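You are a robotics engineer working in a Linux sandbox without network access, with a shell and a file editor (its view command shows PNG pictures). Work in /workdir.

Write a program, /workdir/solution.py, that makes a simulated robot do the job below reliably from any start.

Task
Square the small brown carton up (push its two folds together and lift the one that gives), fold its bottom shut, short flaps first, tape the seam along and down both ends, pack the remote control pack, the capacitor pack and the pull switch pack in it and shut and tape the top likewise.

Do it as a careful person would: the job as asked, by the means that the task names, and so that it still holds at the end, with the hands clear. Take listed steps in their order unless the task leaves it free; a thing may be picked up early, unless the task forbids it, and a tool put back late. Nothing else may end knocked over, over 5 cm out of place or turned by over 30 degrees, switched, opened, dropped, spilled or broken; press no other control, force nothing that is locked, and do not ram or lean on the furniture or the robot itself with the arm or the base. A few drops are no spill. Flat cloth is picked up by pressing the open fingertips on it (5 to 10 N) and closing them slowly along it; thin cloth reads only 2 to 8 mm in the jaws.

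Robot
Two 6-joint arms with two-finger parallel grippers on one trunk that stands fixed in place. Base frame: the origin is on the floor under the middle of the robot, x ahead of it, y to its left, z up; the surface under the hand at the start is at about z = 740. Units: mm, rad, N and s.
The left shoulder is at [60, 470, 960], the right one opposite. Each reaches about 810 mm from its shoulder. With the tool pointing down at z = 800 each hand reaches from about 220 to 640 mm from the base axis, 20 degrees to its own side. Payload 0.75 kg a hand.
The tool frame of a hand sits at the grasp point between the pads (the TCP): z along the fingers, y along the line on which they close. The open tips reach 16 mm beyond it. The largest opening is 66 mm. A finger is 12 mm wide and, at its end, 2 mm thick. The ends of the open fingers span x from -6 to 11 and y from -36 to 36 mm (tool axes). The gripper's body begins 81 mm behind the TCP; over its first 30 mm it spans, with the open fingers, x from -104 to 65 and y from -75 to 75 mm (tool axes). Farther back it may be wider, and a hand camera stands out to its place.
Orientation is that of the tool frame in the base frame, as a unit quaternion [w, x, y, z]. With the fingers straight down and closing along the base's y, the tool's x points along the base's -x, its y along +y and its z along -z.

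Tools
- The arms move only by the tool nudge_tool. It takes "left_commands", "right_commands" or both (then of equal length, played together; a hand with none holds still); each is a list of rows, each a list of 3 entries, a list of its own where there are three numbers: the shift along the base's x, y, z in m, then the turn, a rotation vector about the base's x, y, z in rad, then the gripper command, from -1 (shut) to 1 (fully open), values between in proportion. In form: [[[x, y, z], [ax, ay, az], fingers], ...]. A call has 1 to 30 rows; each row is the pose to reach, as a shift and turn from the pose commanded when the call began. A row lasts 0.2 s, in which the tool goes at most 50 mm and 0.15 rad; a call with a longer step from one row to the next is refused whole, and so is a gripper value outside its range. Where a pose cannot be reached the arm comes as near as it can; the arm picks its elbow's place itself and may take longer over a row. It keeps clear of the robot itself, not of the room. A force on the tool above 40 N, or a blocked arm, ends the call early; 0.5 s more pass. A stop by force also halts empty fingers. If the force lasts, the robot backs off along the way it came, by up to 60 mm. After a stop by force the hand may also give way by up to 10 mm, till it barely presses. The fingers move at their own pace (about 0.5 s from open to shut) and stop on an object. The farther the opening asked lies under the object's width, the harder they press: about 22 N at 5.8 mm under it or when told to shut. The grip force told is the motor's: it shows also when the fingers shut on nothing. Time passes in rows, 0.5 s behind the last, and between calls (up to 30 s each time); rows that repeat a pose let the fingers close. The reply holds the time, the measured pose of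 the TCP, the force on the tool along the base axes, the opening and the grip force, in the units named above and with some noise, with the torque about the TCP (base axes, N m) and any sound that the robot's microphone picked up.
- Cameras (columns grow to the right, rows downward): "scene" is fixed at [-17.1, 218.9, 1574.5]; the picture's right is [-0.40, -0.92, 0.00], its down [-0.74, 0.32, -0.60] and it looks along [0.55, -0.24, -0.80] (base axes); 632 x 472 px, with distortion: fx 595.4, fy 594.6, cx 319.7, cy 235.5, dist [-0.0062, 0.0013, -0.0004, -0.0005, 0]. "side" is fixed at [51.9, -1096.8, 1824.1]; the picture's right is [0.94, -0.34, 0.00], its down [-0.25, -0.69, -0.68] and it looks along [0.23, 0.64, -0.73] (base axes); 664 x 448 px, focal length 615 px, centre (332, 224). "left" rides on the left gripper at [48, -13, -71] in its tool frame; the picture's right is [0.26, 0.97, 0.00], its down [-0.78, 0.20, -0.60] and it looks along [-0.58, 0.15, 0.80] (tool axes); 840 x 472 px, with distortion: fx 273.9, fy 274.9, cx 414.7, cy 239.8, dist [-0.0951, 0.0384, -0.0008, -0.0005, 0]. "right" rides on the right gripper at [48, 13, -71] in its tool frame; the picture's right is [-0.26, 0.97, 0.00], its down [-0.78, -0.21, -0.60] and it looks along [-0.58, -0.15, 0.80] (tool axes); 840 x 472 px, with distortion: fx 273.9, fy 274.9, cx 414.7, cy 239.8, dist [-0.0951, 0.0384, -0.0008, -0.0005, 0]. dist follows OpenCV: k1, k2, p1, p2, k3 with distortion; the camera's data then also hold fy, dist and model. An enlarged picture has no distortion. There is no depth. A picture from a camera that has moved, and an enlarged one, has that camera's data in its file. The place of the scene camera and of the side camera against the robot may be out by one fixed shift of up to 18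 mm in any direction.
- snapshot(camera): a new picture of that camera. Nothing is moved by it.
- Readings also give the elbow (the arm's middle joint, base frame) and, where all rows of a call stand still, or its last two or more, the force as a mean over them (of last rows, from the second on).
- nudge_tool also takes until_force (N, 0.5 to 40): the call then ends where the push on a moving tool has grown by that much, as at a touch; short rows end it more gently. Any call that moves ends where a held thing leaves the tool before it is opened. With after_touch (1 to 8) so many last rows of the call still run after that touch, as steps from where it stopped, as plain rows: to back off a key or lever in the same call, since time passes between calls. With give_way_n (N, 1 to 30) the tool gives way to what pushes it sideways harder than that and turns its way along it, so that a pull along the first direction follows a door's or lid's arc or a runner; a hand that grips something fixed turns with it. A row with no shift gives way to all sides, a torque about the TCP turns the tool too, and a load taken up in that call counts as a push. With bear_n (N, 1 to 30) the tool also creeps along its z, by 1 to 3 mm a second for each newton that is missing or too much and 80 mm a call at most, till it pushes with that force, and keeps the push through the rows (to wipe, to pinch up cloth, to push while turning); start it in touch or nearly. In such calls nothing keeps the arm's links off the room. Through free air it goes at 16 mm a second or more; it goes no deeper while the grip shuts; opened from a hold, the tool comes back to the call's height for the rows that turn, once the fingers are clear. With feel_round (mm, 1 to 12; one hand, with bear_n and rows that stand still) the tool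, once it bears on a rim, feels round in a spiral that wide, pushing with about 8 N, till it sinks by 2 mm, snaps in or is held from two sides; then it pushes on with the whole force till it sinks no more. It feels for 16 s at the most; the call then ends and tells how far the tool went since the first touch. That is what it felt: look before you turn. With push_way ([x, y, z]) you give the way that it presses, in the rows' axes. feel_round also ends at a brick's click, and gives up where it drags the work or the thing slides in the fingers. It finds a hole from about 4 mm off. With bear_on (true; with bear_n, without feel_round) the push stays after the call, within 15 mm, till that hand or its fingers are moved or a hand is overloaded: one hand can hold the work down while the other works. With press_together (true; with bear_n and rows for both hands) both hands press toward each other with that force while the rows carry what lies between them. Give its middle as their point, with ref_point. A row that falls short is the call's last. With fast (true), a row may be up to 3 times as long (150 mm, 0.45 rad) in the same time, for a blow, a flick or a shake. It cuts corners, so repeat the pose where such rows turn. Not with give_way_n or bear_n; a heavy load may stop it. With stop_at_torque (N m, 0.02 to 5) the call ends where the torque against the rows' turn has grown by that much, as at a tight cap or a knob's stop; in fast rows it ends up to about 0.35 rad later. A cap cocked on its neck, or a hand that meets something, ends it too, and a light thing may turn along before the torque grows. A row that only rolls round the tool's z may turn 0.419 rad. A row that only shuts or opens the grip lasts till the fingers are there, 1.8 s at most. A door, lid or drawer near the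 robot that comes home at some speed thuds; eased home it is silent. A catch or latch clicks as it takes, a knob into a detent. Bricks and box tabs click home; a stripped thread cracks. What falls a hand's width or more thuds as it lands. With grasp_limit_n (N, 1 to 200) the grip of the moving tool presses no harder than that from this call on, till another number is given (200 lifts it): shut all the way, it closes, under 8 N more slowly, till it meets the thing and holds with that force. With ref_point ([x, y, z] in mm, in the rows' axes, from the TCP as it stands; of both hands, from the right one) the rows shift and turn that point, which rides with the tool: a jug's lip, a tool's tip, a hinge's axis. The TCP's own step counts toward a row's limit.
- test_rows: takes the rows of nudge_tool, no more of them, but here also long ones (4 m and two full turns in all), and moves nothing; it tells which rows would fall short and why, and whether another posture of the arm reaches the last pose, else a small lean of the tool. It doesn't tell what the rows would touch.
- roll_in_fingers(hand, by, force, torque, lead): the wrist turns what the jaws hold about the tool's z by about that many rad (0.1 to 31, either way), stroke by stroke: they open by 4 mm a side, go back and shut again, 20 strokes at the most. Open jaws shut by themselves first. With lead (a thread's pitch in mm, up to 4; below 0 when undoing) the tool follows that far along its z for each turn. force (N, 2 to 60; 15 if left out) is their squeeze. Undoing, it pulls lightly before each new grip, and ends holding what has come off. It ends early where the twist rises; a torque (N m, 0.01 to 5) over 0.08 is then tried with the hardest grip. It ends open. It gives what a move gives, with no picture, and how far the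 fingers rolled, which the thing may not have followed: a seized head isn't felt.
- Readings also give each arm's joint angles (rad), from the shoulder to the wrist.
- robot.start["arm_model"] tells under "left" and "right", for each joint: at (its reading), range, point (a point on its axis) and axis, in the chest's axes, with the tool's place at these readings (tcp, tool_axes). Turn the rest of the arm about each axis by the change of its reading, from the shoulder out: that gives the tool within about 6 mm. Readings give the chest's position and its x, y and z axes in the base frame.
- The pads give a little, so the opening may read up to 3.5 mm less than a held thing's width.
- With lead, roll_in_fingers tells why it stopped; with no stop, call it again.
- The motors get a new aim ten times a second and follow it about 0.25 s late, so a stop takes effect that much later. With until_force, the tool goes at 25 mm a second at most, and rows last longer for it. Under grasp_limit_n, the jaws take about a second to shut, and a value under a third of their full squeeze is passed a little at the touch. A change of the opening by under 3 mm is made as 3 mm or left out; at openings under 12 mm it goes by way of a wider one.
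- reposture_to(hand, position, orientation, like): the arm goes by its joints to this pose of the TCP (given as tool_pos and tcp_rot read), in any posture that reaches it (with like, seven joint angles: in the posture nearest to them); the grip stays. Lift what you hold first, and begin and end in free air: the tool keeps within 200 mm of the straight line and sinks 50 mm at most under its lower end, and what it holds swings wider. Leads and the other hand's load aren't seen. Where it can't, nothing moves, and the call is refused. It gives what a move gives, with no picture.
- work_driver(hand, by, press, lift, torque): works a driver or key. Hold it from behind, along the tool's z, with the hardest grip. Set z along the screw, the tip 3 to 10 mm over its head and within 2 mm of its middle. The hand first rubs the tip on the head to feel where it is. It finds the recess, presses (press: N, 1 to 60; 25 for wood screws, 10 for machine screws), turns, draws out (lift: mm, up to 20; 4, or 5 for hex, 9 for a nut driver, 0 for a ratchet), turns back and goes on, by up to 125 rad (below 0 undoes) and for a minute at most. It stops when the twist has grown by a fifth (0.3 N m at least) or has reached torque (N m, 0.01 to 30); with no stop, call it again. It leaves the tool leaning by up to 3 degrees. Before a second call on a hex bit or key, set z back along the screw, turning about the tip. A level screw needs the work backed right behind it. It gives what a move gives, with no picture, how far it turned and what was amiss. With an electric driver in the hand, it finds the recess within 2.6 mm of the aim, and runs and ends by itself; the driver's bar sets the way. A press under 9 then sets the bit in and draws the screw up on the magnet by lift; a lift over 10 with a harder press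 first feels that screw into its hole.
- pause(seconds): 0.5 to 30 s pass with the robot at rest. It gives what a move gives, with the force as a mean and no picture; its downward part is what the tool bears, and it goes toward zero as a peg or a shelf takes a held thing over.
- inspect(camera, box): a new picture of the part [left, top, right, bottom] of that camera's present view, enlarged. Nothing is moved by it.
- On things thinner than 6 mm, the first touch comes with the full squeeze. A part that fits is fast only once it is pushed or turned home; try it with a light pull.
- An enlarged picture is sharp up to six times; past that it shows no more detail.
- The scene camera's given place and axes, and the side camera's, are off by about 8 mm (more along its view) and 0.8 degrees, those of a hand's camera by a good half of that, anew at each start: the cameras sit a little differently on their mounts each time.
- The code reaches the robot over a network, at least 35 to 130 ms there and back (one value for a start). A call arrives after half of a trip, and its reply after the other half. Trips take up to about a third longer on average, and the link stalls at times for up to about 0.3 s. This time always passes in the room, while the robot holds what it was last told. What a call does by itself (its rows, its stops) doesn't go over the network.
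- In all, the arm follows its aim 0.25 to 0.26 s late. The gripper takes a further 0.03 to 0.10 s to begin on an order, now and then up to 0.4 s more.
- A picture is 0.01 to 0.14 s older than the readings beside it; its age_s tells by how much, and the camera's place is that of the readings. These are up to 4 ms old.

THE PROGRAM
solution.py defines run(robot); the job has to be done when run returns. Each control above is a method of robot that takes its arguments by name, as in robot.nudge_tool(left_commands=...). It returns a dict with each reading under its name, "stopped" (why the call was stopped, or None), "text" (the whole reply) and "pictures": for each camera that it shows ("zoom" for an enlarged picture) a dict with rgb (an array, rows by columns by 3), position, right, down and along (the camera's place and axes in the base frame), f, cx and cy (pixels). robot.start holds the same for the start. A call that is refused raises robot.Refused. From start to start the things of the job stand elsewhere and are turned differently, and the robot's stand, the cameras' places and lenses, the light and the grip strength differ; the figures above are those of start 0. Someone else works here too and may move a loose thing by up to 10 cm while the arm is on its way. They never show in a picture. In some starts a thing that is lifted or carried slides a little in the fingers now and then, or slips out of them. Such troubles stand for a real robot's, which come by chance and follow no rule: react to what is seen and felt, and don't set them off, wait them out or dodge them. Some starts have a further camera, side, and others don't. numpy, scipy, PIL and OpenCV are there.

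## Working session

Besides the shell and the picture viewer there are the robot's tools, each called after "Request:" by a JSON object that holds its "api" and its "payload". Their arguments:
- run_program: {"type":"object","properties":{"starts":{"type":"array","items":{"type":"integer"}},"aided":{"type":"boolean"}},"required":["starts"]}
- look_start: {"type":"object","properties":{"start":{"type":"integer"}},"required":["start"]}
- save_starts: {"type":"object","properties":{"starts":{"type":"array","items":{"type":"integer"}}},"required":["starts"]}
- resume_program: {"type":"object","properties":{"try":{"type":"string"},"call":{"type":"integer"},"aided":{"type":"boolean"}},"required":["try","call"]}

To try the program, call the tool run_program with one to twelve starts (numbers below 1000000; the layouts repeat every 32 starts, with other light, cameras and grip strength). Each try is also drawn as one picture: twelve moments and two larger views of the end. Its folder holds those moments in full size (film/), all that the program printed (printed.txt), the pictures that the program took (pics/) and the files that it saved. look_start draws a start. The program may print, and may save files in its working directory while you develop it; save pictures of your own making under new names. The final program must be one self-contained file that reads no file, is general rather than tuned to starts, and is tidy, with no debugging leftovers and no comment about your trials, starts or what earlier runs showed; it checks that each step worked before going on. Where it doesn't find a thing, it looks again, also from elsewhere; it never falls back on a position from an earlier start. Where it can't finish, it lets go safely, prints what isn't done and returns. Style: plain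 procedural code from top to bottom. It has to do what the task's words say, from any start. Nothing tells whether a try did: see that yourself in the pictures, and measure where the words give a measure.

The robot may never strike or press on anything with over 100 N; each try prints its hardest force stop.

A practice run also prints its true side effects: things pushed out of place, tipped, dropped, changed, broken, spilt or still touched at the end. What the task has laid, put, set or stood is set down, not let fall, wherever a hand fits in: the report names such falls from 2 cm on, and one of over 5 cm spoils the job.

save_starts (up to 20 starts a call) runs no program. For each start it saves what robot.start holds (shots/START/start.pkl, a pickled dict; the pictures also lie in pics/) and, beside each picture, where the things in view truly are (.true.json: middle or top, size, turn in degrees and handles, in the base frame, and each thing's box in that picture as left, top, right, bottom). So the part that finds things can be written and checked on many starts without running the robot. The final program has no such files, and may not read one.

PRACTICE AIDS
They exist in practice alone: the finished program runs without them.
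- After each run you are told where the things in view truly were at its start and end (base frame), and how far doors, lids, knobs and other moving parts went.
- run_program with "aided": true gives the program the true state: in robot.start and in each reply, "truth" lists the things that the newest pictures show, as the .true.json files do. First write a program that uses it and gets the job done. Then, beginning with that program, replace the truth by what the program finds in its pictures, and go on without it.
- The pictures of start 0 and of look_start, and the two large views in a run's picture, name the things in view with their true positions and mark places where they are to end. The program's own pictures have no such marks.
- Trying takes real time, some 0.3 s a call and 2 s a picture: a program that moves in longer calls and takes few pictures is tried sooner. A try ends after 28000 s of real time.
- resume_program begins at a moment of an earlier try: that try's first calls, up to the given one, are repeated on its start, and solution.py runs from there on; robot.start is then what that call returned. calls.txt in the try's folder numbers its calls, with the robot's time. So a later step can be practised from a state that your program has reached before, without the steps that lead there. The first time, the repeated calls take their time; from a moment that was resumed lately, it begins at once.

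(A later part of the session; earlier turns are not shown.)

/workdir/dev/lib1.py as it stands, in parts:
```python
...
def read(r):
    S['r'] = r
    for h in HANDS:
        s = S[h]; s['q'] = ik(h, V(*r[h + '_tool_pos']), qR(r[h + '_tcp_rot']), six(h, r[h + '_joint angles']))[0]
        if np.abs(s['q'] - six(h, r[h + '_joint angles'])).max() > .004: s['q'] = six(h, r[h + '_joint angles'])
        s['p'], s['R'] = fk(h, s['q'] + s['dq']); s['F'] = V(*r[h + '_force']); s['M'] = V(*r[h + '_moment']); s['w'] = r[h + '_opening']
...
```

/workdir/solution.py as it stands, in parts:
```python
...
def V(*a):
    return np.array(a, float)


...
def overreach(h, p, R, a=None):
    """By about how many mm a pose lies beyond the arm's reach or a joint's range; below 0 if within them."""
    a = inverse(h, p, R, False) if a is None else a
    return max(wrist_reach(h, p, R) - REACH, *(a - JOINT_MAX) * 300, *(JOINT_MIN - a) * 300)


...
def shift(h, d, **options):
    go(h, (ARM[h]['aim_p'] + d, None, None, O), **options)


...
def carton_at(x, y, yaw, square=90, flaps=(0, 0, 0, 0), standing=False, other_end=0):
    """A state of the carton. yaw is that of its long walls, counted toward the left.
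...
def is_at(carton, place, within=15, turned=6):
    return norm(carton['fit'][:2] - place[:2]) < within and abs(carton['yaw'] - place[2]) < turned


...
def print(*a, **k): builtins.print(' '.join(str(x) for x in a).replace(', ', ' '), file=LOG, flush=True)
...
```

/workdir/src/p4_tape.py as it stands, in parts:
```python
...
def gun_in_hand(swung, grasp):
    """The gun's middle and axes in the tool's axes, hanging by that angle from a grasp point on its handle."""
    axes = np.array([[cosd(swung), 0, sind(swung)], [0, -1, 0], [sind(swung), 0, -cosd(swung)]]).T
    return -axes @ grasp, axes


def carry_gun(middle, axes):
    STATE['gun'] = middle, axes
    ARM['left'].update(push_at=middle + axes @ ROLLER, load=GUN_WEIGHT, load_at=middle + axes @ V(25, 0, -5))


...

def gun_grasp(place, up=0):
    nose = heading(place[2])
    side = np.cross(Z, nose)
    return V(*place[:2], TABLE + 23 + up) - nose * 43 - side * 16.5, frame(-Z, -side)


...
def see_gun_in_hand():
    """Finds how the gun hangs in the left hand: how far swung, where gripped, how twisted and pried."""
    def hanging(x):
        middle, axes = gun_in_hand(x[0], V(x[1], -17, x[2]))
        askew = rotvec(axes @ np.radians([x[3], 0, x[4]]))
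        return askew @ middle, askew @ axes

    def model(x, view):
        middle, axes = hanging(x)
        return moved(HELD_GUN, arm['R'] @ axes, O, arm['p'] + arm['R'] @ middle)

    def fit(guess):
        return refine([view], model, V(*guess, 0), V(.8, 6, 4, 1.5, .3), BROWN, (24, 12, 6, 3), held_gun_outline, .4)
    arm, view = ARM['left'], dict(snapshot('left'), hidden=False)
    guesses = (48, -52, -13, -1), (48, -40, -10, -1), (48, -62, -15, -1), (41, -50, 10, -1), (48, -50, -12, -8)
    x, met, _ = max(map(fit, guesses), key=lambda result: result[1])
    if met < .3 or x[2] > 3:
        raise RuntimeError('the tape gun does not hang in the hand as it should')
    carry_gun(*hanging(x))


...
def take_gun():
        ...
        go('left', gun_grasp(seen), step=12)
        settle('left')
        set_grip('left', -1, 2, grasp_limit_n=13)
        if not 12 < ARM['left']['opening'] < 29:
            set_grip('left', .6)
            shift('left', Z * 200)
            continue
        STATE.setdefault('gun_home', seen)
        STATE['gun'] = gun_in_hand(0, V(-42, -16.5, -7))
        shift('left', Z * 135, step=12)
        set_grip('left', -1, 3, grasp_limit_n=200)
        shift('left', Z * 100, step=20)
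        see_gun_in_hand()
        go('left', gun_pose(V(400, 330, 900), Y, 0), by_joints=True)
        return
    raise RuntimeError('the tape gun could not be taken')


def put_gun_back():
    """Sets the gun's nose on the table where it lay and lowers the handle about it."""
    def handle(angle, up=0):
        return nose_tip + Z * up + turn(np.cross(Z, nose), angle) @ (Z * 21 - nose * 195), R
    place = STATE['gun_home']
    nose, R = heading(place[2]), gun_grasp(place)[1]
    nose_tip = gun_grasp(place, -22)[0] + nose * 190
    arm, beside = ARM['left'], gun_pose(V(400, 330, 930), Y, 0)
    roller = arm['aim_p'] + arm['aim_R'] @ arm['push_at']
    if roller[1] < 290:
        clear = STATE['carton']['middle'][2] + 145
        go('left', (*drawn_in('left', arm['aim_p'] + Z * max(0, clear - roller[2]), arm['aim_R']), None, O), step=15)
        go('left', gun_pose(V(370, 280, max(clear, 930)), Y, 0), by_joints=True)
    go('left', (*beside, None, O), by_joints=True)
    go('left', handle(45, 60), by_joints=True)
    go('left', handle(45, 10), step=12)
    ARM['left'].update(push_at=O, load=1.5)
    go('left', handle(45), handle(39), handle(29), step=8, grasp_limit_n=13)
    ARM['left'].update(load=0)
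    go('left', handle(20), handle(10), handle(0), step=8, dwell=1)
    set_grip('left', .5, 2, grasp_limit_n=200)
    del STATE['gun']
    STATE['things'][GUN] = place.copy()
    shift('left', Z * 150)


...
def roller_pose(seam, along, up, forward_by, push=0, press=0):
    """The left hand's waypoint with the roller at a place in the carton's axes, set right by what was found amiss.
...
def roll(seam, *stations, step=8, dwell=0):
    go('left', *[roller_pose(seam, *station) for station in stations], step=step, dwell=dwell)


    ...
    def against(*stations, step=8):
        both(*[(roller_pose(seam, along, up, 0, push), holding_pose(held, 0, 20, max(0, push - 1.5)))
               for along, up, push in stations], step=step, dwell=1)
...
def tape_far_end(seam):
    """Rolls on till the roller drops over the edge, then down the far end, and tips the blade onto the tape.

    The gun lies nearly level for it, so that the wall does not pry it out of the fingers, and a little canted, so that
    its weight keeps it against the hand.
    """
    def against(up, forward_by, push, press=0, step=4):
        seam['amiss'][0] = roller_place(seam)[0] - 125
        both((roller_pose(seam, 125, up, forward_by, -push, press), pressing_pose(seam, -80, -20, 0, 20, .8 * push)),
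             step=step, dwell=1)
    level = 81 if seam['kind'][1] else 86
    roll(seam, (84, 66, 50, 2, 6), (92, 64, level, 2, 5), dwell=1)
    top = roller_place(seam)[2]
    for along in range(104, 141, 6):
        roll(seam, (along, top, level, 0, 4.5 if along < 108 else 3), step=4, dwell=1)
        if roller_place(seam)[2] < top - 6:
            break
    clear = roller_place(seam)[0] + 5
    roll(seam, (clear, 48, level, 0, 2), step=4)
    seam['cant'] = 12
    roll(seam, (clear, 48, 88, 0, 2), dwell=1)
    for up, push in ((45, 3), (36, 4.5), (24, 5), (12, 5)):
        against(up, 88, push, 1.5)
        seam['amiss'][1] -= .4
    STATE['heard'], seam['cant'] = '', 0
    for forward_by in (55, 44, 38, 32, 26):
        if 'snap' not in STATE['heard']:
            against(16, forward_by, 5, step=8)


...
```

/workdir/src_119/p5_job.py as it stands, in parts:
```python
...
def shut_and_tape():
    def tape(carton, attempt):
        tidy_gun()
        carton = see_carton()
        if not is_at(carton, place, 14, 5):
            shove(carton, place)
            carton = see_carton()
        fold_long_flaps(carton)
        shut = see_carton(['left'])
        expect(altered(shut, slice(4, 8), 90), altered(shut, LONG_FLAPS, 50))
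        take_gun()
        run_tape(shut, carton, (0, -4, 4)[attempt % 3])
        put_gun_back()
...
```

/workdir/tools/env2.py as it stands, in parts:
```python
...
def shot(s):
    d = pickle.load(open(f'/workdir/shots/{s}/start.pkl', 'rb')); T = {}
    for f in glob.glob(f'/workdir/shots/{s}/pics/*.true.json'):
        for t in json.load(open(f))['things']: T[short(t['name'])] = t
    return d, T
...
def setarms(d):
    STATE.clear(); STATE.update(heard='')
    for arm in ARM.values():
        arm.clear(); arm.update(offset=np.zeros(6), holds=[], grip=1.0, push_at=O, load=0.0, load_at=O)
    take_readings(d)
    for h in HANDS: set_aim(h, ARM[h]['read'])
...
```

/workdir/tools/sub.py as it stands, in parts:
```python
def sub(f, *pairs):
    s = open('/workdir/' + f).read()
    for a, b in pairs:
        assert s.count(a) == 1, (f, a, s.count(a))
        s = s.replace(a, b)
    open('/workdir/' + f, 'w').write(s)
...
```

```bash
cd /workdir; python - <<'EOF'
exec(open('/workdir/tools/sub.py').read())
sub('src/p4_tape.py',
("""def gun_grasp(place, up=0):
""", """def gun_grasp(place, up=0):
    \"\"\"The hand over the lying gun's handle, no deeper than puts the whole of the pads on it.\"\"\"
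"""),
("TABLE + 23 + up) - nose * 43 - side", "TABLE + 29 + up) - nose * 42 - side"),
("guesses = (48, -52, -13, -1), (48, -40, -10, -1), (48, -62, -15, -1), (41, -50, 10, -1), (48, -50, -12, -8)",
 "guesses = (50, -54, -7, -1), (50, -42, -4, -1), (50, -64, -9, -1), (41, -50, 12, -1), (50, -52, -6, -8)"),
("if met < .3 or x[2] > 3:", "if met < .3 or x[2] > 4:"),
("gun_in_hand(0, V(-42, -16.5, -7))\n        shift('left', Z * 135, step=12)", "gun_in_hand(0, V(-42, -16.5, 0))\n        shift('left', Z * 137, step=12)"),
("(Z * 21 - nose * 195)", "(Z * 27 - nose * 195)"),
("nose_tip = gun_grasp(place, -22)[0] + nose * 190", "nose_tip = gun_grasp(place, -28)[0] + nose * 189"),
("handle(45, 60)", "handle(47, 60)"), ("handle(45, 10)", "handle(47, 10)"), ("handle(45), handle(39), handle(29)", "handle(47), handle(40), handle(29)"),
("""    level = 81 if seam['kind'][1] else 86
    roll(seam, (84, 66, 50, 2, 6), (92, 64, level, 2, 5), dwell=1)
""", """    roll(seam, (84, 66, 50, 2, 6), (92, 64, 81, 2, 5), dwell=1)
"""),
("(along, top, level, 0, 4.5", "(along, top, 81, 0, 4.5"),
("roll(seam, (clear, 48, level, 0, 2), step=4)", "roll(seam, (clear, 48, 81, 0, 2), step=4)"),
("roll(seam, (clear, 48, 88, 0, 2), dwell=1)", "roll(seam, (clear, 48, 86, 0, 2), dwell=1)"),
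("against(up, 88, push, 1.5)", "against(up, 86, push, 1.5)"),
)
EOF
diff src_119/p4_tape.py src/p4_tape.py; cat src/p[0-9]_*.py > solution.py; awk 'length>120' solution.py; grep -c DEV solution.py; python -m py_compile solution.py
cat > /tmp/r2.py <<'EOF'
exec(open('/workdir/tools/env2.py').read())
d,T=shot(0); setarms(d)
for g in ((48,V(-52,-17,-13)),(50,V(-54,-17,-7))):
  carry_gun(*gun_in_hand(*g))
  for other,(x,y,yaw) in ((0,(333,20,41)),(90,(354,0,42))):
   for d,dx,dy,da in ((0,0,0,0),(35,0,0,0),(35,10,-10,0),(0,10,-10,-5),(0,-10,10,5)):
    c = carton_at(x-d/3+dx,y-d+dy,yaw-d/8+da,90,(90,)*4,True,other)
    seam=dict(c,amiss=O,cant=0); out=[]
    for st in ((-145,6,0),(-125,82,0),(-85,66,4),(0,66,15),(75,66,30),(84,66,50),(92,64,81),(140,68,81),(127,12,86),(127,16,44),(165,30,30),(175,80,30)):
        p,R=roller_pose(seam,*st)[:2]; out.append(round(overreach('left',p,R)))
    print(g[0],other,(d,dx,dy,da),out)
EOF
python /tmp/r2.py
```

```text
22,23c22,23
< def gun_pose(roller, way, forward_by):
<     """The left hand's pose with the roller at a point, the nose down and the handle leaning along `way`."""
---
> def gun_pose(roller, way, forward_by, cant=0):
>     """The left hand's pose with the roller at a point and the handle leaning along `way`, canted about it."""
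26c26
<     gun = np.column_stack([nose, np.cross(axle, nose), axle])
---
>     gun = turn(way, cant) @ np.column_stack([nose, np.cross(axle, nose), axle])
31a32
>     """The hand over the lying gun's handle, no deeper than puts the whole of the pads on it."""
34c35
<     return V(*place[:2], TABLE + 23 + up) - nose * 43 - side * 16.5, frame(-Z, -side)
---
>     return V(*place[:2], TABLE + 29 + up) - nose * 42 - side * 16.5, frame(-Z, -side)
57c58
<         return refine([view], model, V(*guess, 0), V(.8, 6, 4, 1.5, .3), V(1, -1, 0), (24, 12, 6, 3), held_gun_outline)
---
>         return refine([view], model, V(*guess, 0), V(.8, 6, 4, 1.5, .3), BROWN, (24, 12, 6, 3), held_gun_outline, .4)
59c60
<     guesses = (48, -52, -13, -1), (48, -40, -10, -1), (48, -62, -15, -1), (41, -50, 10, -1), (48, -50, -12, -8)
---
>     guesses = (50, -54, -7, -1), (50, -42, -4, -1), (50, -64, -9, -1), (41, -50, 12, -1), (50, -52, -6, -8)
61c62
<     if met < .3 or x[2] > 3:
---
>     if met < .3 or x[2] > 4:
92,93c93,94
<         STATE['gun'] = gun_in_hand(0, V(-42, -16.5, -7))
<         shift('left', Z * 135, step=12)
---
>         STATE['gun'] = gun_in_hand(0, V(-42, -16.5, 0))
>         shift('left', Z * 137, step=12)
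105c106
<         return nose_tip + Z * up + turn(np.cross(Z, nose), angle) @ (Z * 21 - nose * 195), R
---
>         return nose_tip + Z * up + turn(np.cross(Z, nose), angle) @ (Z * 27 - nose * 195), R
108c109
<     nose_tip = gun_grasp(place, -22)[0] + nose * 190
---
>     nose_tip = gun_grasp(place, -28)[0] + nose * 189
116,117c117,118
<     go('left', handle(45, 60), by_joints=True)
<     go('left', handle(45, 10), step=12)
---
>     go('left', handle(47, 60), by_joints=True)
>     go('left', handle(47, 10), step=12)
119c120
<     go('left', handle(45), handle(39), handle(29), step=8, grasp_limit_n=13)
---
>     go('left', handle(47), handle(40), handle(29), step=8, grasp_limit_n=13)
248,250c249,252
<     while forward_by > 60 and not within_reach('left', *gun_pose(point - Z * 3, seam['along'], forward_by)):
<         forward_by -= 1
<     return (*gun_pose(point, seam['along'], forward_by), None, seam['along'] * push - Z * press)
---
>     way, cant = seam['along'], seam['cant']
>     while forward_by > 60 and not within_reach('left', *gun_pose(point - Z * 3, way, forward_by, cant)):
>         forward_by, cant = forward_by - 1, max(cant - 1, 0)
>     return (*gun_pose(point, way, forward_by, cant), None, way * push - Z * press)
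298c300,301
<     The gun lies nearly level for it, so that the wall does not pry it out of the fingers.
---
>     The gun lies nearly level for it, so that the wall does not pry it out of the fingers, and a little canted, so that
>     its weight keeps it against the hand.
304,305c307
<     level = 81 if seam['kind'][1] else 86
<     roll(seam, (84, 66, 50, 2, 6), (92, 64, level, 2, 5), dwell=1)
---
>     roll(seam, (84, 66, 50, 2, 6), (92, 64, 81, 2, 5), dwell=1)
308c310
<         roll(seam, (along, top, level, 0, 4.5 if along < 108 else 3), step=4, dwell=1)
---
>         roll(seam, (along, top, 81, 0, 4.5 if along < 108 else 3), step=4, dwell=1)
311c313,316
<     roll(seam, (roller_place(seam)[0] + 5, 48, level, 0, 2), step=4, dwell=1)
---
>     clear = roller_place(seam)[0] + 5
>     roll(seam, (clear, 48, 81, 0, 2), step=4)
>     seam['cant'] = 12
>     roll(seam, (clear, 48, 86, 0, 2), dwell=1)
313c318
<         against(up, level, push, 1.5)
---
>         against(up, 86, push, 1.5)
315c320
<     STATE['heard'] = ''
---
>     STATE['heard'], seam['cant'] = '', 0
326c331
<     seam = dict(carton, amiss=V(0, aside, 0))
---
>     seam = dict(carton, amiss=V(0, aside, 0), cant=0)
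348c353
<     return len(ends) == 2 and seam.sum() >= 9 and np.all(ends)
---
>     return len(ends) == 2 and seam.sum() >= 7 and np.all(ends)
0
48 0 (0, 0, 0, 0) [-58, -31, -63, -97, -95, -90, -77, -43, -50, -90, -81, -51]
48 0 (35, 0, 0, 0) [-42, -17, -46, -76, -72, -65, -50, -17, -24, -65, -56, -28]
48 0 (35, 10, -10, 0) [-33, -7, -36, -65, -60, -52, -38, -6, -12, -53, -44, -16]
48 0 (0, 10, -10, -5) [-64, -36, -62, -81, -66, -51, -30, 0, -5, -50, -44, -16]
48 0 (0, -10, 10, 5) [-51, -26, -63, -110, -124, -128, -123, -91, -98, -130, -117, -86]
48 90 (0, 0, 0, 0) [-63, -47, -78, -114, -111, -97, -62, -30, -6, -94, -92, -69]
48 90 (35, 0, 0, 0) [-47, -31, -60, -92, -85, -69, -34, -2, -8, -66, -65, -43]
48 90 (35, 10, -10, 0) [-37, -21, -49, -79, -72, -56, -22, 0, -2, -53, -52, -30]
48 90 (0, 10, -10, -5) [-69, -52, -77, -97, -79, -55, -15, 0, -4, -51, -53, -30]
48 90 (0, -10, 10, 5) [-56, -42, -79, -129, -142, -137, -109, -79, -51, -136, -131, -107]
50 0 (0, 0, 0, 0) [-55, -28, -60, -93, -92, -86, -73, -39, -46, -87, -77, -47]
50 0 (35, 0, 0, 0) [-40, -13, -43, -73, -69, -61, -47, -13, -20, -61, -53, -24]
50 0 (35, 10, -10, 0) [-30, -4, -33, -62, -57, -49, -35, -2, -9, -49, -41, -13]
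50 0 (0, 10, -10, -5) [-62, -33, -59, -78, -62, -47, -27, 0, -3, -47, -41, -12]
50 0 (0, -10, 10, 5) [-49, -23, -60, -107, -121, -125, -119, -87, -94, -127, -114, -82]
50 90 (0, 0, 0, 0) [-61, -44, -76, -112, -108, -94, -59, -27, -7, -91, -89, -66]
50 90 (35, 0, 0, 0) [-46, -29, -58, -89, -83, -66, -31, -2, -2, -63, -62, -40]
50 90 (35, 10, -10, 0) [-35, -19, -47, -77, -70, -54, -19, 0, -2, -50, -50, -27]
50 90 (0, 10, -10, -5) [-68, -49, -75, -95, -76, -52, -11, -1, -2, -48, -50, -27]
50 90 (0, -10, 10, 5) [-55, -39, -76, -127, -140, -135, -106, -76, -49, -134, -128, -104]
```

```bash
cd /workdir; python - <<'EOF'
exec(open('/workdir/tools/sub.py').read())
sub('src/p5_job.py', ("is_at(carton, place, 14, 5)", "is_at(carton, place, 14 - attempt, 5 - attempt / 2)"))
EOF
cat src/p[0-9]_*.py > solution.py; python -m py_compile solution.py && cp solution.py final_124.py && mkdir -p src_124 && cp src/p[0-9]_*.py src_124/
```

```text
(no output)
```

Request:
{"api": "run_program", "payload": {"starts": [177,178,179,180,181,182]}}

```text
start 177: the program ran to its end; ended at 885 s after 465 calls; force stops 0; side effects: none; picture: runs/124_start177/film.png
truly, at the start (base frame, mm): small brown carton middle [405.0, 124.0, 742.0], turned -110.0 degrees; remote control pack middle [599.0, -56.0, 755.0], turned -77.0 degrees; small brown carton inside top [363.0, 139.0, 818.0], turned -110.0 degrees; capacitor pack middle [602.0, -240.0, 759.0], turned -60.0 degrees; pull switch pack middle [476.0, -211.0, 757.0], turned -94.0 degrees; small brown carton left bottom flap middle [337.0, 186.0, 748.0], turned to 0.0 degrees (shut 90.0, open 0.0); small brown carton front bottom flap middle [321.0, 154.0, 742.0], turned to 0.0 degrees (shut 90.0,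 open 0.0); small brown carton left wall middle [417.0, 157.0, 748.0], turned to 2.0 degrees (shut 90.0, open 0.0); small brown carton back bottom flap middle [270.0, 13.0, 751.0], turned to 0.0 degrees (shut 90.0, open 0.0); small brown carton back wall middle [354.0, -17.0, 751.0], turned to 178.0 degrees (shut 90.0, open 0.0); small brown carton left top flap middle [497.0, 128.0, 748.0], turned to 0.0 degrees (shut 90.0, open 0.0); small brown carton front top flap middle [488.0, 94.0, 742.0], turned to 0.0 degrees (shut 90.0, open 0.0); small brown carton right bottom flap middle [262.0, -21.0, 744.0], turned to -0.0 degrees (shut 90.0, open 0.0); small brown carton back top flap middle [437.0, -47.0, 751.0], turned to 0.0 degrees (shut 90.0, open 0.0); red tape gun middle [421.0, 384.0, 769.0], turned 14.0 degrees
truly, at the end (base frame, mm): small brown carton middle [409.0, -57.0, 792.0], turned -137.0 degrees; remote control pack middle [398.0, -8.0, 762.0], turned -131.0 degrees; small brown carton inside top [357.0, -2.0, 748.0], turned -137.0 degrees; capacitor pack middle [378.0, 63.0, 766.0], turned -132.0 degrees; pull switch pack middle [305.0, 1.0, 764.0], turned -136.0 degrees; red tape gun middle [427.0, 388.0, 769.0], turned 14.0 degrees; small brown carton left top flap middle [410.0, 48.0, 839.0], turned to 90.0 degrees (shut 90.0, open 0.0); small brown carton right top flap middle [302.0, -52.0, 839.0], turned to 90.0 degrees (shut 90.0, open 0.0); small brown carton back top flap middle [329.0, 25.0, 843.0], turned to 90.3 degrees (shut 90.0, open 0.0); small brown carton left wall middle [437.0, 74.0, 792.0], turned to 89.1 degrees (shut 90.0, open 0.0); small brown carton right wall middle [274.0, -79.0, 792.0], turned to 89.1 degrees (shut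 90.0, open 0.0); small brown carton back wall middle [303.0, 53.0, 792.0], turned to 90.9 degrees (shut 90.0, open 0.0); small brown carton front top flap middle [383.0, -30.0, 843.0], turned to 90.3 degrees (shut 90.0, open 0.0); small brown carton left bottom flap middle [410.0, 48.0, 745.0], turned to 89.7 degrees (shut 90.0, open 0.0); small brown carton back bottom flap middle [329.0, 25.0, 742.0], turned to 90.0 degrees (shut 90.0, open 0.0); small brown carton front bottom flap middle [383.0, -30.0, 742.0], turned to 90.0 degrees (shut 90.0, open 0.0)
truly, parts that move: small brown carton left bottom flap turns from 90 (shut) to 0 (open) degrees: 0 at the start, -1.6 to 141 on the way, 89.7 at the end; small brown carton front bottom flap turns from 90 (shut) to 0 (open) degrees: 0 at the start, -1 to 90.4 on the way, 90 at the end; small brown carton left wall turns from 90 (shut) to 0 (open) degrees: 2 at the start, 2 to 135 on the way, 89.1 at the end; small brown carton back bottom flap turns from 90 (shut) to 0 (open) degrees: 0 at the start, -1 to 90.4 on the way, 90 at the end; small brown carton back wall turns from 90 (shut) to 0 (open) degrees: 178 at the start, 45 to 178 on the way, 90.9 at the end; small brown carton left top flap turns from 90 (shut) to 0 (open) degrees: 0 at the start, -3.7 to 134.3 on the way, 90 at the end; small brown carton front top flap turns from 90 (shut) to 0 (open) degrees: 0 at the start, -135.6 to 90.3 on the way, 90.3 at the end; small brown carton right bottom flap turns from 90 (shut) to 0 (open) degrees: -0 at the start, -5.2 to 140.6 on the way, 89.8 at the end

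start 178: the program ran to its end; ended at 908 s after 470 calls; force stops 0; side effects: none; picture: runs/124_start178/film.png
truly, at the start (base frame, mm): remote control pack middle [618.0, -110.0, 755.0], turned -73.0 degrees; small brown carton inside top [344.0, 55.0, 818.0], turned -90.0 degrees; capacitor pack middle [628.0, -284.0, 759.0], turned -92.0 degrees; pull switch pack middle [560.0, -266.0, 757.0], turned -87.0 degrees; small brown carton back wall middle [389.0, -95.0, 751.0], turned to 178.0 degrees (shut 90.0, open 0.0); small brown carton back bottom flap middle [300.0, -95.0, 751.0], turned to 0.0 degrees (shut 90.0, open 0.0); small brown carton back top flap middle [478.0, -95.0, 751.0], turned to 0.0 degrees (shut 90.0, open 0.0); small brown carton left bottom flap middle [304.0, 90.0, 748.0], turned to 0.0 degrees (shut 90.0, open 0.0); small brown carton left wall middle [389.0, 90.0, 748.0], turned to 2.0 degrees (shut 90.0, open 0.0); small brown carton front bottom flap middle [300.0, 55.0, 742.0], turned to 0.0 degrees (shut 90.0, open 0.0); small brown carton left top flap middle [474.0, 90.0, 748.0], turned to 0.0 degrees (shut 90.0, open 0.0); small brown carton front top flap middle [478.0, 55.0, 742.0], turned to 0.0 degrees (shut 90.0, open 0.0); red tape gun middle [442.0, 330.0, 769.0], turned 22.0 degrees
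truly, at the end (base frame, mm): small brown carton middle [406.0, -51.0, 792.0], turned -138.0 degrees; remote control pack middle [394.0, -2.0, 762.0], turned -135.0 degrees; small brown carton inside top [355.0, 7.0, 748.0], turned -138.0 degrees; capacitor pack middle [375.0, 67.0, 766.0], turned -137.0 degrees; pull switch pack middle [300.0, 8.0, 764.0], turned -139.0 degrees; red tape gun middle [438.0, 330.0, 769.0], turned 21.0 degrees; small brown carton left top flap middle [410.0, 55.0, 839.0], turned to 90.0 degrees (shut 90.0, open 0.0); small brown carton right top flap middle [299.0, -43.0, 839.0], turned to 90.0 degrees (shut 90.0, open 0.0); small brown carton back top flap middle [328.0, 34.0, 843.0], turned to 90.3 degrees (shut 90.0, open 0.0); small brown carton front top flap middle [381.0, -22.0, 843.0], turned to 90.3 degrees (shut 90.0, open 0.0); small brown carton right wall middle [271.0, -68.0, 792.0], turned to 89.1 degrees (shut 90.0, open 0.0); small brown carton back wall middle [302.0, 63.0, 792.0], turned to 90.9 degrees (shut 90.0, open 0.0); small brown carton left wall middle [438.0, 81.0, 792.0], turned to 89.1 degrees (shut 90.0, open 0.0); small brown carton left bottom flap middle [410.0, 55.0, 745.0], turned to 89.7 degrees (shut 90.0, open 0.0); small brown carton back bottom flap middle [328.0, 34.0, 742.0], turned to 90.0 degrees (shut 90.0, open 0.0); small brown carton front bottom flap middle [381.0, -22.0, 742.0], turned to 90.0 degrees (shut 90.0, open 0.0)
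truly, parts that move: small brown carton back wall turns from 90 (shut) to 0 (open) degrees: 178 at the start, 45 to 178 on the way, 90.9 at the end; small brown carton back bottom flap turns from 90 (shut) to 0 (open) degrees: 0 at the start, 0 to 90.4 on the way, 90 at the end; small brown carton back top flap turns from 90 (shut) to 0 (open) degrees: 0 at the start, -130.2 to 90.4 on the way, 90.3 at the end; small brown carton left bottom flap turns from 90 (shut) to 0 (open) degrees: 0 at the start, 0 to 141.2 on the way, 89.7 at the end; small brown carton left wall turns from 90 (shut) to 0 (open) degrees: 2 at the start, 2 to 135 on the way, 89.1 at the end; small brown carton front bottom flap turns from 90 (shut) to 0 (open) degrees: 0 at the start, 0 to 90.4 on the way, 90 at the end; small brown carton left top flap turns from 90 (shut) to 0 (open) degrees: 0 at the start, -2.8 to 134.4 on the way, 90 at the end; small brown carton front top flap turns from 90 (shut) to 0 (open) degrees: 0 at the start, -135.4 to 90.3 on the way, 90.3 at the end

start 179: the program ran to its end; ended at 923 s after 467 calls; force stops 0; side effects: none; picture: runs/124_start179/film.png
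truly, at the start (base frame, mm): small brown carton middle [432.0, 70.0, 742.0], turned -120.0 degrees; remote control pack middle [653.0, -92.0, 755.0], turned -109.0 degrees; small brown carton inside top [393.0, 92.0, 818.0], turned -120.0 degrees; capacitor pack middle [623.0, -253.0, 759.0], turned -83.0 degrees; pull switch pack middle [515.0, -290.0, 757.0], turned -105.0 degrees; small brown carton right top flap middle [414.0, -133.0, 744.0], turned to -0.0 degrees (shut 90.0, open 0.0); small brown carton back top flap middle [435.0, -104.0, 751.0], turned to 0.0 degrees (shut 90.0, open 0.0); small brown carton right wall middle [340.0, -91.0, 744.0], turned to 2.0 degrees (shut 90.0, open 0.0); small brown carton back wall middle [358.0, -60.0, 751.0], turned to 178.0 degrees (shut 90.0, open 0.0); small brown carton right bottom flap middle [267.0, -49.0, 744.0], turned to -0.0 degrees (shut 90.0, open 0.0); small brown carton back bottom flap middle [281.0, -17.0, 751.0], turned to 0.0 degrees (shut 90.0, open 0.0); small brown carton left bottom flap middle [376.0, 142.0, 748.0], turned to 0.0 degrees (shut 90.0, open 0.0); small brown carton front bottom flap middle [355.0, 114.0, 742.0], turned to 0.0 degrees (shut 90.0, open 0.0); small brown carton left wall middle [449.0, 100.0, 748.0], turned to 2.0 degrees (shut 90.0, open 0.0); small brown carton front top flap middle [509.0, 26.0, 742.0], turned to 0.0 degrees (shut 90.0, open 0.0); small brown carton left top flap middle [523.0, 58.0, 748.0], turned to 0.0 degrees (shut 90.0, open 0.0)
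truly, at the end (base frame, mm): small brown carton middle [400.0, -56.0, 792.0], turned -139.0 degrees; remote control pack middle [384.0, -11.0, 762.0], turned -140.0 degrees; small brown carton inside top [349.0, 2.0, 748.0], turned -139.0 degrees; capacitor pack middle [371.0, 64.0, 766.0], turned -133.0 degrees; pull switch pack middle [299.0, 7.0, 764.0], turned -139.0 degrees; red tape gun middle [447.0, 322.0, 769.0], turned -5.0 degrees; small brown carton right top flap middle [293.0, -47.0, 839.0], turned to 90.0 degrees (shut 90.0, open 0.0); small brown carton left top flap middle [404.0, 49.0, 839.0], turned to 90.0 degrees (shut 90.0, open 0.0); small brown carton back top flap middle [322.0, 29.0, 843.0], turned to 90.3 degrees (shut 90.0, open 0.0); small brown carton right wall middle [264.0, -73.0, 792.0], turned to 89.1 degrees (shut 90.0, open 0.0); small brown carton front top flap middle [375.0, -27.0, 843.0], turned to 90.3 degrees (shut 90.0, open 0.0); small brown carton back wall middle [297.0, 58.0, 792.0], turned to 90.9 degrees (shut 90.0, open 0.0); small brown carton left wall middle [432.0, 75.0, 792.0], turned to 89.1 degrees (shut 90.0, open 0.0); small brown carton right bottom flap middle [293.0, -47.0, 745.0], turned to 89.7 degrees (shut 90.0, open 0.0); small brown carton left bottom flap middle [404.0, 49.0, 745.0], turned to 89.7 degrees (shut 90.0, open 0.0); small brown carton back bottom flap middle [322.0, 29.0, 742.0], turned to 90.0 degrees (shut 90.0, open 0.0)
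truly, parts that move: small brown carton right top flap turns from 90 (shut) to 0 (open) degrees: -0 at the start, -5.2 to 138.8 on the way, 90 at the end; small brown carton back top flap turns from 90 (shut) to 0 (open) degrees: 0 at the start, -128.1 to 90.5 on the way, 90.3 at the end; small brown carton right wall turns from 90 (shut) to 0 (open) degrees: 2 at the start, 2 to 135 on the way, 89.1 at the end; small brown carton back wall turns from 90 (shut) to 0 (open) degrees: 178 at the start, 45 to 178 on the way, 90.9 at the end; small brown carton right bottom flap turns from 90 (shut) to 0 (open) degrees: -0 at the start, -3 to 141.2 on the way, 89.7 at the end; small brown carton back bottom flap turns from 90 (shut) to 0 (open) degrees: 0 at the start, -1.5 to 90.5 on the way, 90 at the end; small brown carton left bottom flap turns from 90 (shut) to 0 (open) degrees: 0 at the start, -2.4 to 141 on the way, 89.7 at the end; small brown carton front bottom flap turns from 90 (shut) to 0 (open) degrees: 0 at the start, -1.5 to 90.5 on the way, 90 at the end

start 180: the program ran to its end; ended at 971 s after 506 calls; force stops 0; side effects: none; picture: runs/124_start180/film.png
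truly, at the start (base frame, mm): small brown carton middle [428.0, 215.0, 742.0], turned -90.0 degrees; remote control pack middle [623.0, 60.0, 755.0], turned -91.0 degrees; small brown carton inside top [383.0, 215.0, 818.0], turned -90.0 degrees; capacitor pack middle [623.0, -115.0, 759.0], turned -88.0 degrees; pull switch pack middle [533.0, -125.0, 757.0], turned -91.0 degrees; small brown carton left wall middle [428.0, 250.0, 748.0], turned to 2.0 degrees (shut 90.0, open 0.0); small brown carton left bottom flap middle [343.0, 250.0, 748.0], turned to 0.0 degrees (shut 90.0, open 0.0); small brown carton back bottom flap middle [339.0, 65.0, 751.0], turned to 0.0 degrees (shut 90.0, open 0.0); small brown carton back wall middle [428.0, 65.0, 751.0], turned to 178.0 degrees (shut 90.0, open 0.0); small brown carton front bottom flap middle [339.0, 215.0, 742.0], turned to 0.0 degrees (shut 90.0, open 0.0); small brown carton left top flap middle [513.0, 250.0, 748.0], turned to 0.0 degrees (shut 90.0, open 0.0); small brown carton front top flap middle [517.0, 215.0, 742.0], turned to 0.0 degrees (shut 90.0, open 0.0); red tape gun middle [468.0, 455.0, 769.0], turned 10.0 degrees; small brown carton back top flap middle [517.0, 65.0, 751.0], turned to 0.0 degrees (shut 90.0, open 0.0)
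truly, at the end (base frame, mm): small brown carton middle [404.0, -60.0, 792.0], turned -139.0 degrees; remote control pack middle [361.0, -42.0, 762.0], turned -139.0 degrees; small brown carton inside top [353.0, -2.0, 748.0], turned -139.0 degrees; capacitor pack middle [378.0, 61.0, 766.0], turned -133.0 degrees; pull switch pack middle [301.0, -2.0, 764.0], turned -134.0 degrees; red tape gun middle [462.0, 457.0, 769.0], turned 11.0 degrees; small brown carton right top flap middle [297.0, -51.0, 839.0], turned to 90.0 degrees (shut 90.0, open 0.0); small brown carton front top flap middle [379.0, -31.0, 843.0], turned to 90.3 degrees (shut 90.0, open 0.0); small brown carton left top flap middle [408.0, 46.0, 839.0], turned to 90.0 degrees (shut 90.0, open 0.0); small brown carton right wall middle [268.0, -76.0, 792.0], turned to 89.1 degrees (shut 90.0, open 0.0); small brown carton back top flap middle [326.0, 26.0, 843.0], turned to 90.3 degrees (shut 90.0, open 0.0); small brown carton left wall middle [437.0, 71.0, 792.0], turned to 89.1 degrees (shut 90.0, open 0.0); small brown carton back wall middle [301.0, 55.0, 792.0], turned to 90.9 degrees (shut 90.0, open 0.0); small brown carton left bottom flap middle [408.0, 46.0, 745.0], turned to 89.7 degrees (shut 90.0, open 0.0); small brown carton front bottom flap middle [379.0, -31.0, 742.0], turned to 90.0 degrees (shut 90.0, open 0.0); small brown carton back bottom flap middle [326.0, 26.0, 742.0], turned to 90.0 degrees (shut 90.0, open 0.0)
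truly, parts that move: small brown carton left wall turns from 90 (shut) to 0 (open) degrees: 2 at the start, 2 to 135 on the way, 89.1 at the end; small brown carton left bottom flap turns from 90 (shut) to 0 (open) degrees: 0 at the start, -3.4 to 141.1 on the way, 89.7 at the end; small brown carton back bottom flap turns from 90 (shut) to 0 (open) degrees: 0 at the start, 0 to 90.4 on the way, 90 at the end; small brown carton back wall turns from 90 (shut) to 0 (open) degrees: 178 at the start, 45 to 178 on the way, 90.9 at the end; small brown carton front bottom flap turns from 90 (shut) to 0 (open) degrees: 0 at the start, 0 to 90.4 on the way, 90 at the end; small brown carton left top flap turns from 90 (shut) to 0 (open) degrees: 0 at the start, -4.3 to 134.5 on the way, 90 at the end; small brown carton front top flap turns from 90 (shut) to 0 (open) degrees: 0 at the start, -134.3 to 90.4 on the way, 90.3 at the end; small brown carton back top flap turns from 90 (shut) to 0 (open) degrees: 0 at the start, -130 to 90.4 on the way, 90.3 at the end
While trying to pack the remote control pack: the fingers missed the remote control pack

start 181: the program ran to its end; ended at 867 s after 451 calls; force stops 0; side effects: none; picture: runs/124_start181/film.png
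truly, at the start (base frame, mm): small brown carton middle [396.0, 124.0, 742.0], turned -98.0 degrees; remote control pack middle [629.0, -77.0, 755.0], turned -84.0 degrees; small brown carton inside top [351.0, 130.0, 818.0], turned -98.0 degrees; capacitor pack middle [625.0, -253.0, 759.0], turned -75.0 degrees; pull switch pack middle [506.0, -249.0, 757.0], turned -81.0 degrees; small brown carton left bottom flap middle [316.0, 171.0, 748.0], turned to 0.0 degrees (shut 90.0, open 0.0); small brown carton front bottom flap middle [308.0, 136.0, 742.0], turned to 0.0 degrees (shut 90.0, open 0.0); small brown carton left wall middle [400.0, 159.0, 748.0], turned to 2.0 degrees (shut 90.0, open 0.0); small brown carton back bottom flap middle [287.0, -12.0, 751.0], turned to 0.0 degrees (shut 90.0, open 0.0); small brown carton left top flap middle [485.0, 148.0, 748.0], turned to 0.0 degrees (shut 90.0, open 0.0); small brown carton back wall middle [376.0, -24.0, 751.0], turned to 178.0 degrees (shut 90.0, open 0.0); small brown carton right wall middle [371.0, -59.0, 744.0], turned to 2.0 degrees (shut 90.0, open 0.0); small brown carton front top flap middle [484.0, 113.0, 742.0], turned to 0.0 degrees (shut 90.0, open 0.0); small brown carton right bottom flap middle [287.0, -47.0, 744.0], turned to -0.0 degrees (shut 90.0, open 0.0); small brown carton back top flap middle [464.0, -36.0, 751.0], turned to 0.0 degrees (shut 90.0, open 0.0); red tape gun middle [468.0, 365.0, 769.0], turned 16.0 degrees
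truly, at the end (base frame, mm): small brown carton middle [400.0, -53.0, 792.0], turned -136.0 degrees; remote control pack middle [387.0, -6.0, 762.0], turned -136.0 degrees; small brown carton inside top [347.0, 2.0, 748.0], turned -136.0 degrees; capacitor pack middle [364.0, 66.0, 766.0], turned -132.0 degrees; pull switch pack middle [295.0, 5.0, 764.0], turned -137.0 degrees; red tape gun middle [462.0, 362.0, 769.0], turned 16.0 degrees; small brown carton left top flap middle [399.0, 52.0, 839.0], turned to 90.0 degrees (shut 90.0, open 0.0); small brown carton right top flap middle [292.0, -49.0, 839.0], turned to 90.0 degrees (shut 90.0, open 0.0); small brown carton back top flap middle [318.0, 29.0, 843.0], turned to 90.3 degrees (shut 90.0, open 0.0); small brown carton right wall middle [265.0, -76.0, 792.0], turned to 89.1 degrees (shut 90.0, open 0.0); small brown carton left wall middle [426.0, 79.0, 792.0], turned to 89.1 degrees (shut 90.0, open 0.0); small brown carton front top flap middle [373.0, -26.0, 843.0], turned to 90.3 degrees (shut 90.0, open 0.0); small brown carton back wall middle [292.0, 56.0, 792.0], turned to 90.9 degrees (shut 90.0, open 0.0); small brown carton left bottom flap middle [399.0, 52.0, 745.0], turned to 89.7 degrees (shut 90.0, open 0.0); small brown carton back bottom flap middle [318.0, 29.0, 742.0], turned to 90.0 degrees (shut 90.0, open 0.0); small brown carton front bottom flap middle [373.0, -26.0, 742.0], turned to 90.0 degrees (shut 90.0, open 0.0)
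truly, parts that move: small brown carton left bottom flap turns from 90 (shut) to 0 (open) degrees: 0 at the start, 0 to 140.6 on the way, 89.7 at the end; small brown carton front bottom flap turns from 90 (shut) to 0 (open) degrees: 0 at the start, 0 to 90.4 on the way, 90 at the end; small brown carton left wall turns from 90 (shut) to 0 (open) degrees: 2 at the start, 2 to 135 on the way, 89.1 at the end; small brown carton back bottom flap turns from 90 (shut) to 0 (open) degrees: 0 at the start, 0 to 90.4 on the way, 90 at the end; small brown carton left top flap turns from 90 (shut) to 0 (open) degrees: 0 at the start, -4.6 to 134.4 on the way, 90 at the end; small brown carton back wall turns from 90 (shut) to 0 (open) degrees: 178 at the start, 45 to 178 on the way, 90.9 at the end; small brown carton right wall turns from 90 (shut) to 0 (open) degrees: 2 at the start, 2 to 135 on the way, 89.1 at the end; small brown carton front top flap turns from 90 (shut) to 0 (open) degrees: 0 at the start, -135.3 to 90.3 on the way, 90.3 at the end

start 182: the program ran to its end; ended at 938 s after 489 calls; force stops 0; side effects: none; picture: runs/124_start182/film.png
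truly, at the start (base frame, mm): small brown carton middle [364.0, 102.0, 742.0], turned -73.0 degrees; remote control pack middle [583.0, -15.0, 755.0], turned -80.0 degrees; small brown carton inside top [322.0, 89.0, 818.0], turned -73.0 degrees; capacitor pack middle [584.0, -211.0, 759.0], turned -82.0 degrees; pull switch pack middle [470.0, -260.0, 757.0], turned -70.0 degrees; small brown carton back bottom flap middle [323.0, -67.0, 751.0], turned to 0.0 degrees (shut 90.0, open 0.0); small brown carton back wall middle [408.0, -41.0, 751.0], turned to 178.0 degrees (shut 90.0, open 0.0); small brown carton left bottom flap middle [273.0, 111.0, 748.0], turned to 0.0 degrees (shut 90.0, open 0.0); small brown carton front bottom flap middle [279.0, 76.0, 742.0], turned to 0.0 degrees (shut 90.0, open 0.0); small brown carton left wall middle [354.0, 136.0, 748.0], turned to 2.0 degrees (shut 90.0, open 0.0); small brown carton back top flap middle [493.0, -15.0, 751.0], turned to 0.0 degrees (shut 90.0, open 0.0); small brown carton left top flap middle [435.0, 161.0, 748.0], turned to 0.0 degrees (shut 90.0, open 0.0); small brown carton front top flap middle [449.0, 128.0, 742.0], turned to 0.0 degrees (shut 90.0, open 0.0); red tape gun middle [421.0, 362.0, 769.0], turned 18.0 degrees
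truly, at the end (base frame, mm): small brown carton middle [404.0, -57.0, 792.0], turned -138.0 degrees; remote control pack middle [394.0, -9.0, 762.0], turned -141.0 degrees; capacitor pack middle [370.0, 60.0, 766.0], turned -136.0 degrees; pull switch pack middle [301.0, 5.0, 764.0], turned -136.0 degrees; red tape gun middle [416.0, 361.0, 769.0], turned 18.0 degrees; small brown carton right top flap middle [296.0, -49.0, 839.0], turned to 90.2 degrees (shut 90.0, open 0.0); small brown carton left top flap middle [406.0, 49.0, 839.0], turned to 90.1 degrees (shut 90.0, open 0.0); small brown carton front top flap middle [378.0, -28.0, 843.0], turned to 90.3 degrees (shut 90.0, open 0.0); small brown carton right wall middle [268.0, -75.0, 792.0], turned to 89.2 degrees (shut 90.0, open 0.0); small brown carton back top flap middle [325.0, 28.0, 843.0], turned to 90.3 degrees (shut 90.0, open 0.0); small brown carton left wall middle [434.0, 75.0, 792.0], turned to 89.2 degrees (shut 90.0, open 0.0); small brown carton back wall middle [299.0, 56.0, 792.0], turned to 90.8 degrees (shut 90.0, open 0.0); small brown carton left bottom flap middle [406.0, 49.0, 745.0], turned to 89.7 degrees (shut 90.0, open 0.0); small brown carton front bottom flap middle [378.0, -28.0, 742.0], turned to 90.0 degrees (shut 90.0, open 0.0); small brown carton back bottom flap middle [325.0, 28.0, 742.0], turned to 90.0 degrees (shut 90.0, open 0.0); blue plug middle [604.0, -458.0, 746.0], turned 179.0 degrees
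truly, parts that move: small brown carton back bottom flap turns from 90 (shut) to 0 (open) degrees: 0 at the start, 0 to 90.5 on the way, 90 at the end; small brown carton back wall turns from 90 (shut) to 0 (open) degrees: 178 at the start, 45 to 178 on the way, 90.8 at the end; small brown carton left bottom flap turns from 90 (shut) to 0 (open) degrees: 0 at the start, 0 to 140.9 on the way, 89.7 at the end; small brown carton front bottom flap turns from 90 (shut) to 0 (open) degrees: 0 at the start, 0 to 90.5 on the way, 90 at the end; small brown carton left wall turns from 90 (shut) to 0 (open) degrees: 2 at the start, 2 to 135 on the way, 89.2 at the end; small brown carton back top flap turns from 90 (shut) to 0 (open) degrees: 0 at the start, -131.6 to 90.4 on the way, 90.3 at the end; small brown carton left top flap turns from 90 (shut) to 0 (open) degrees: 0 at the start, -4.3 to 134.3 on the way, 90.1 at the end; small brown carton front top flap turns from 90 (shut) to 0 (open) degrees: 0 at the start, -133.6 to 90.4 on the way, 90.3 at the end
```

```bash
cd /workdir; cat tools/tapepics.py; python tools/tapepics.py /tmp/t.png runs/124_start177 runs/124_start178 runs/124_start179;  python tools/tapepics.py /tmp/t2.png runs/124_start180 runs/124_start181 runs/124_start182
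```

```text
import sys, glob, json, os
import numpy as np
from PIL import Image, ImageDraw
rows = []
for run in sys.argv[2:]:
    pics = []
    for f in sorted(glob.glob(run + '/pics/*.json'), key=lambda f: int(os.path.basename(f).split('_')[0])):
        n = int(os.path.basename(f).split('_')[0])
        d = json.load(open(f))
        if n > 100 and ('left' in f or 'right' in f):
            pics.append((n, f, d))
    pairs = [(a, b) for a, b in zip(pics, pics[1:]) if 'left' in a[1] and 'right' in b[1] and b[0] - a[0] <= 4
             and all(1052 < v[2]['position'][2] < 1090 for v in (a, b)) and b[2]['position'][0] < 262]
    # last of the bottom's checks and last of the top's
    keep = [p for p, q in zip(pairs, pairs[1:] + [None]) if q is None or q[0][0] - p[0][0] > 150]
    row = Image.new('RGB', (4 * 330, 290))
    for i, (n, f, d) in enumerate([v for p in keep[-2:] for v in p]):
        im = Image.open(f[:-5] + '.png').convert('RGB').crop((415 - 135, 20, 415 + 135, 257)).resize((330, 290), Image.LANCZOS)
        ImageDraw.Draw(im).text((3, 3), '%s %s (%d checks)' % (os.path.basename(run), os.path.basename(f)[:-5], len(pairs)), fill=(0, 255, 255))
        row.paste(im, (330 * i, 0))
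    rows.append(np.array(row))
Image.fromarray(np.vstack(rows)).save(sys.argv[1])
```

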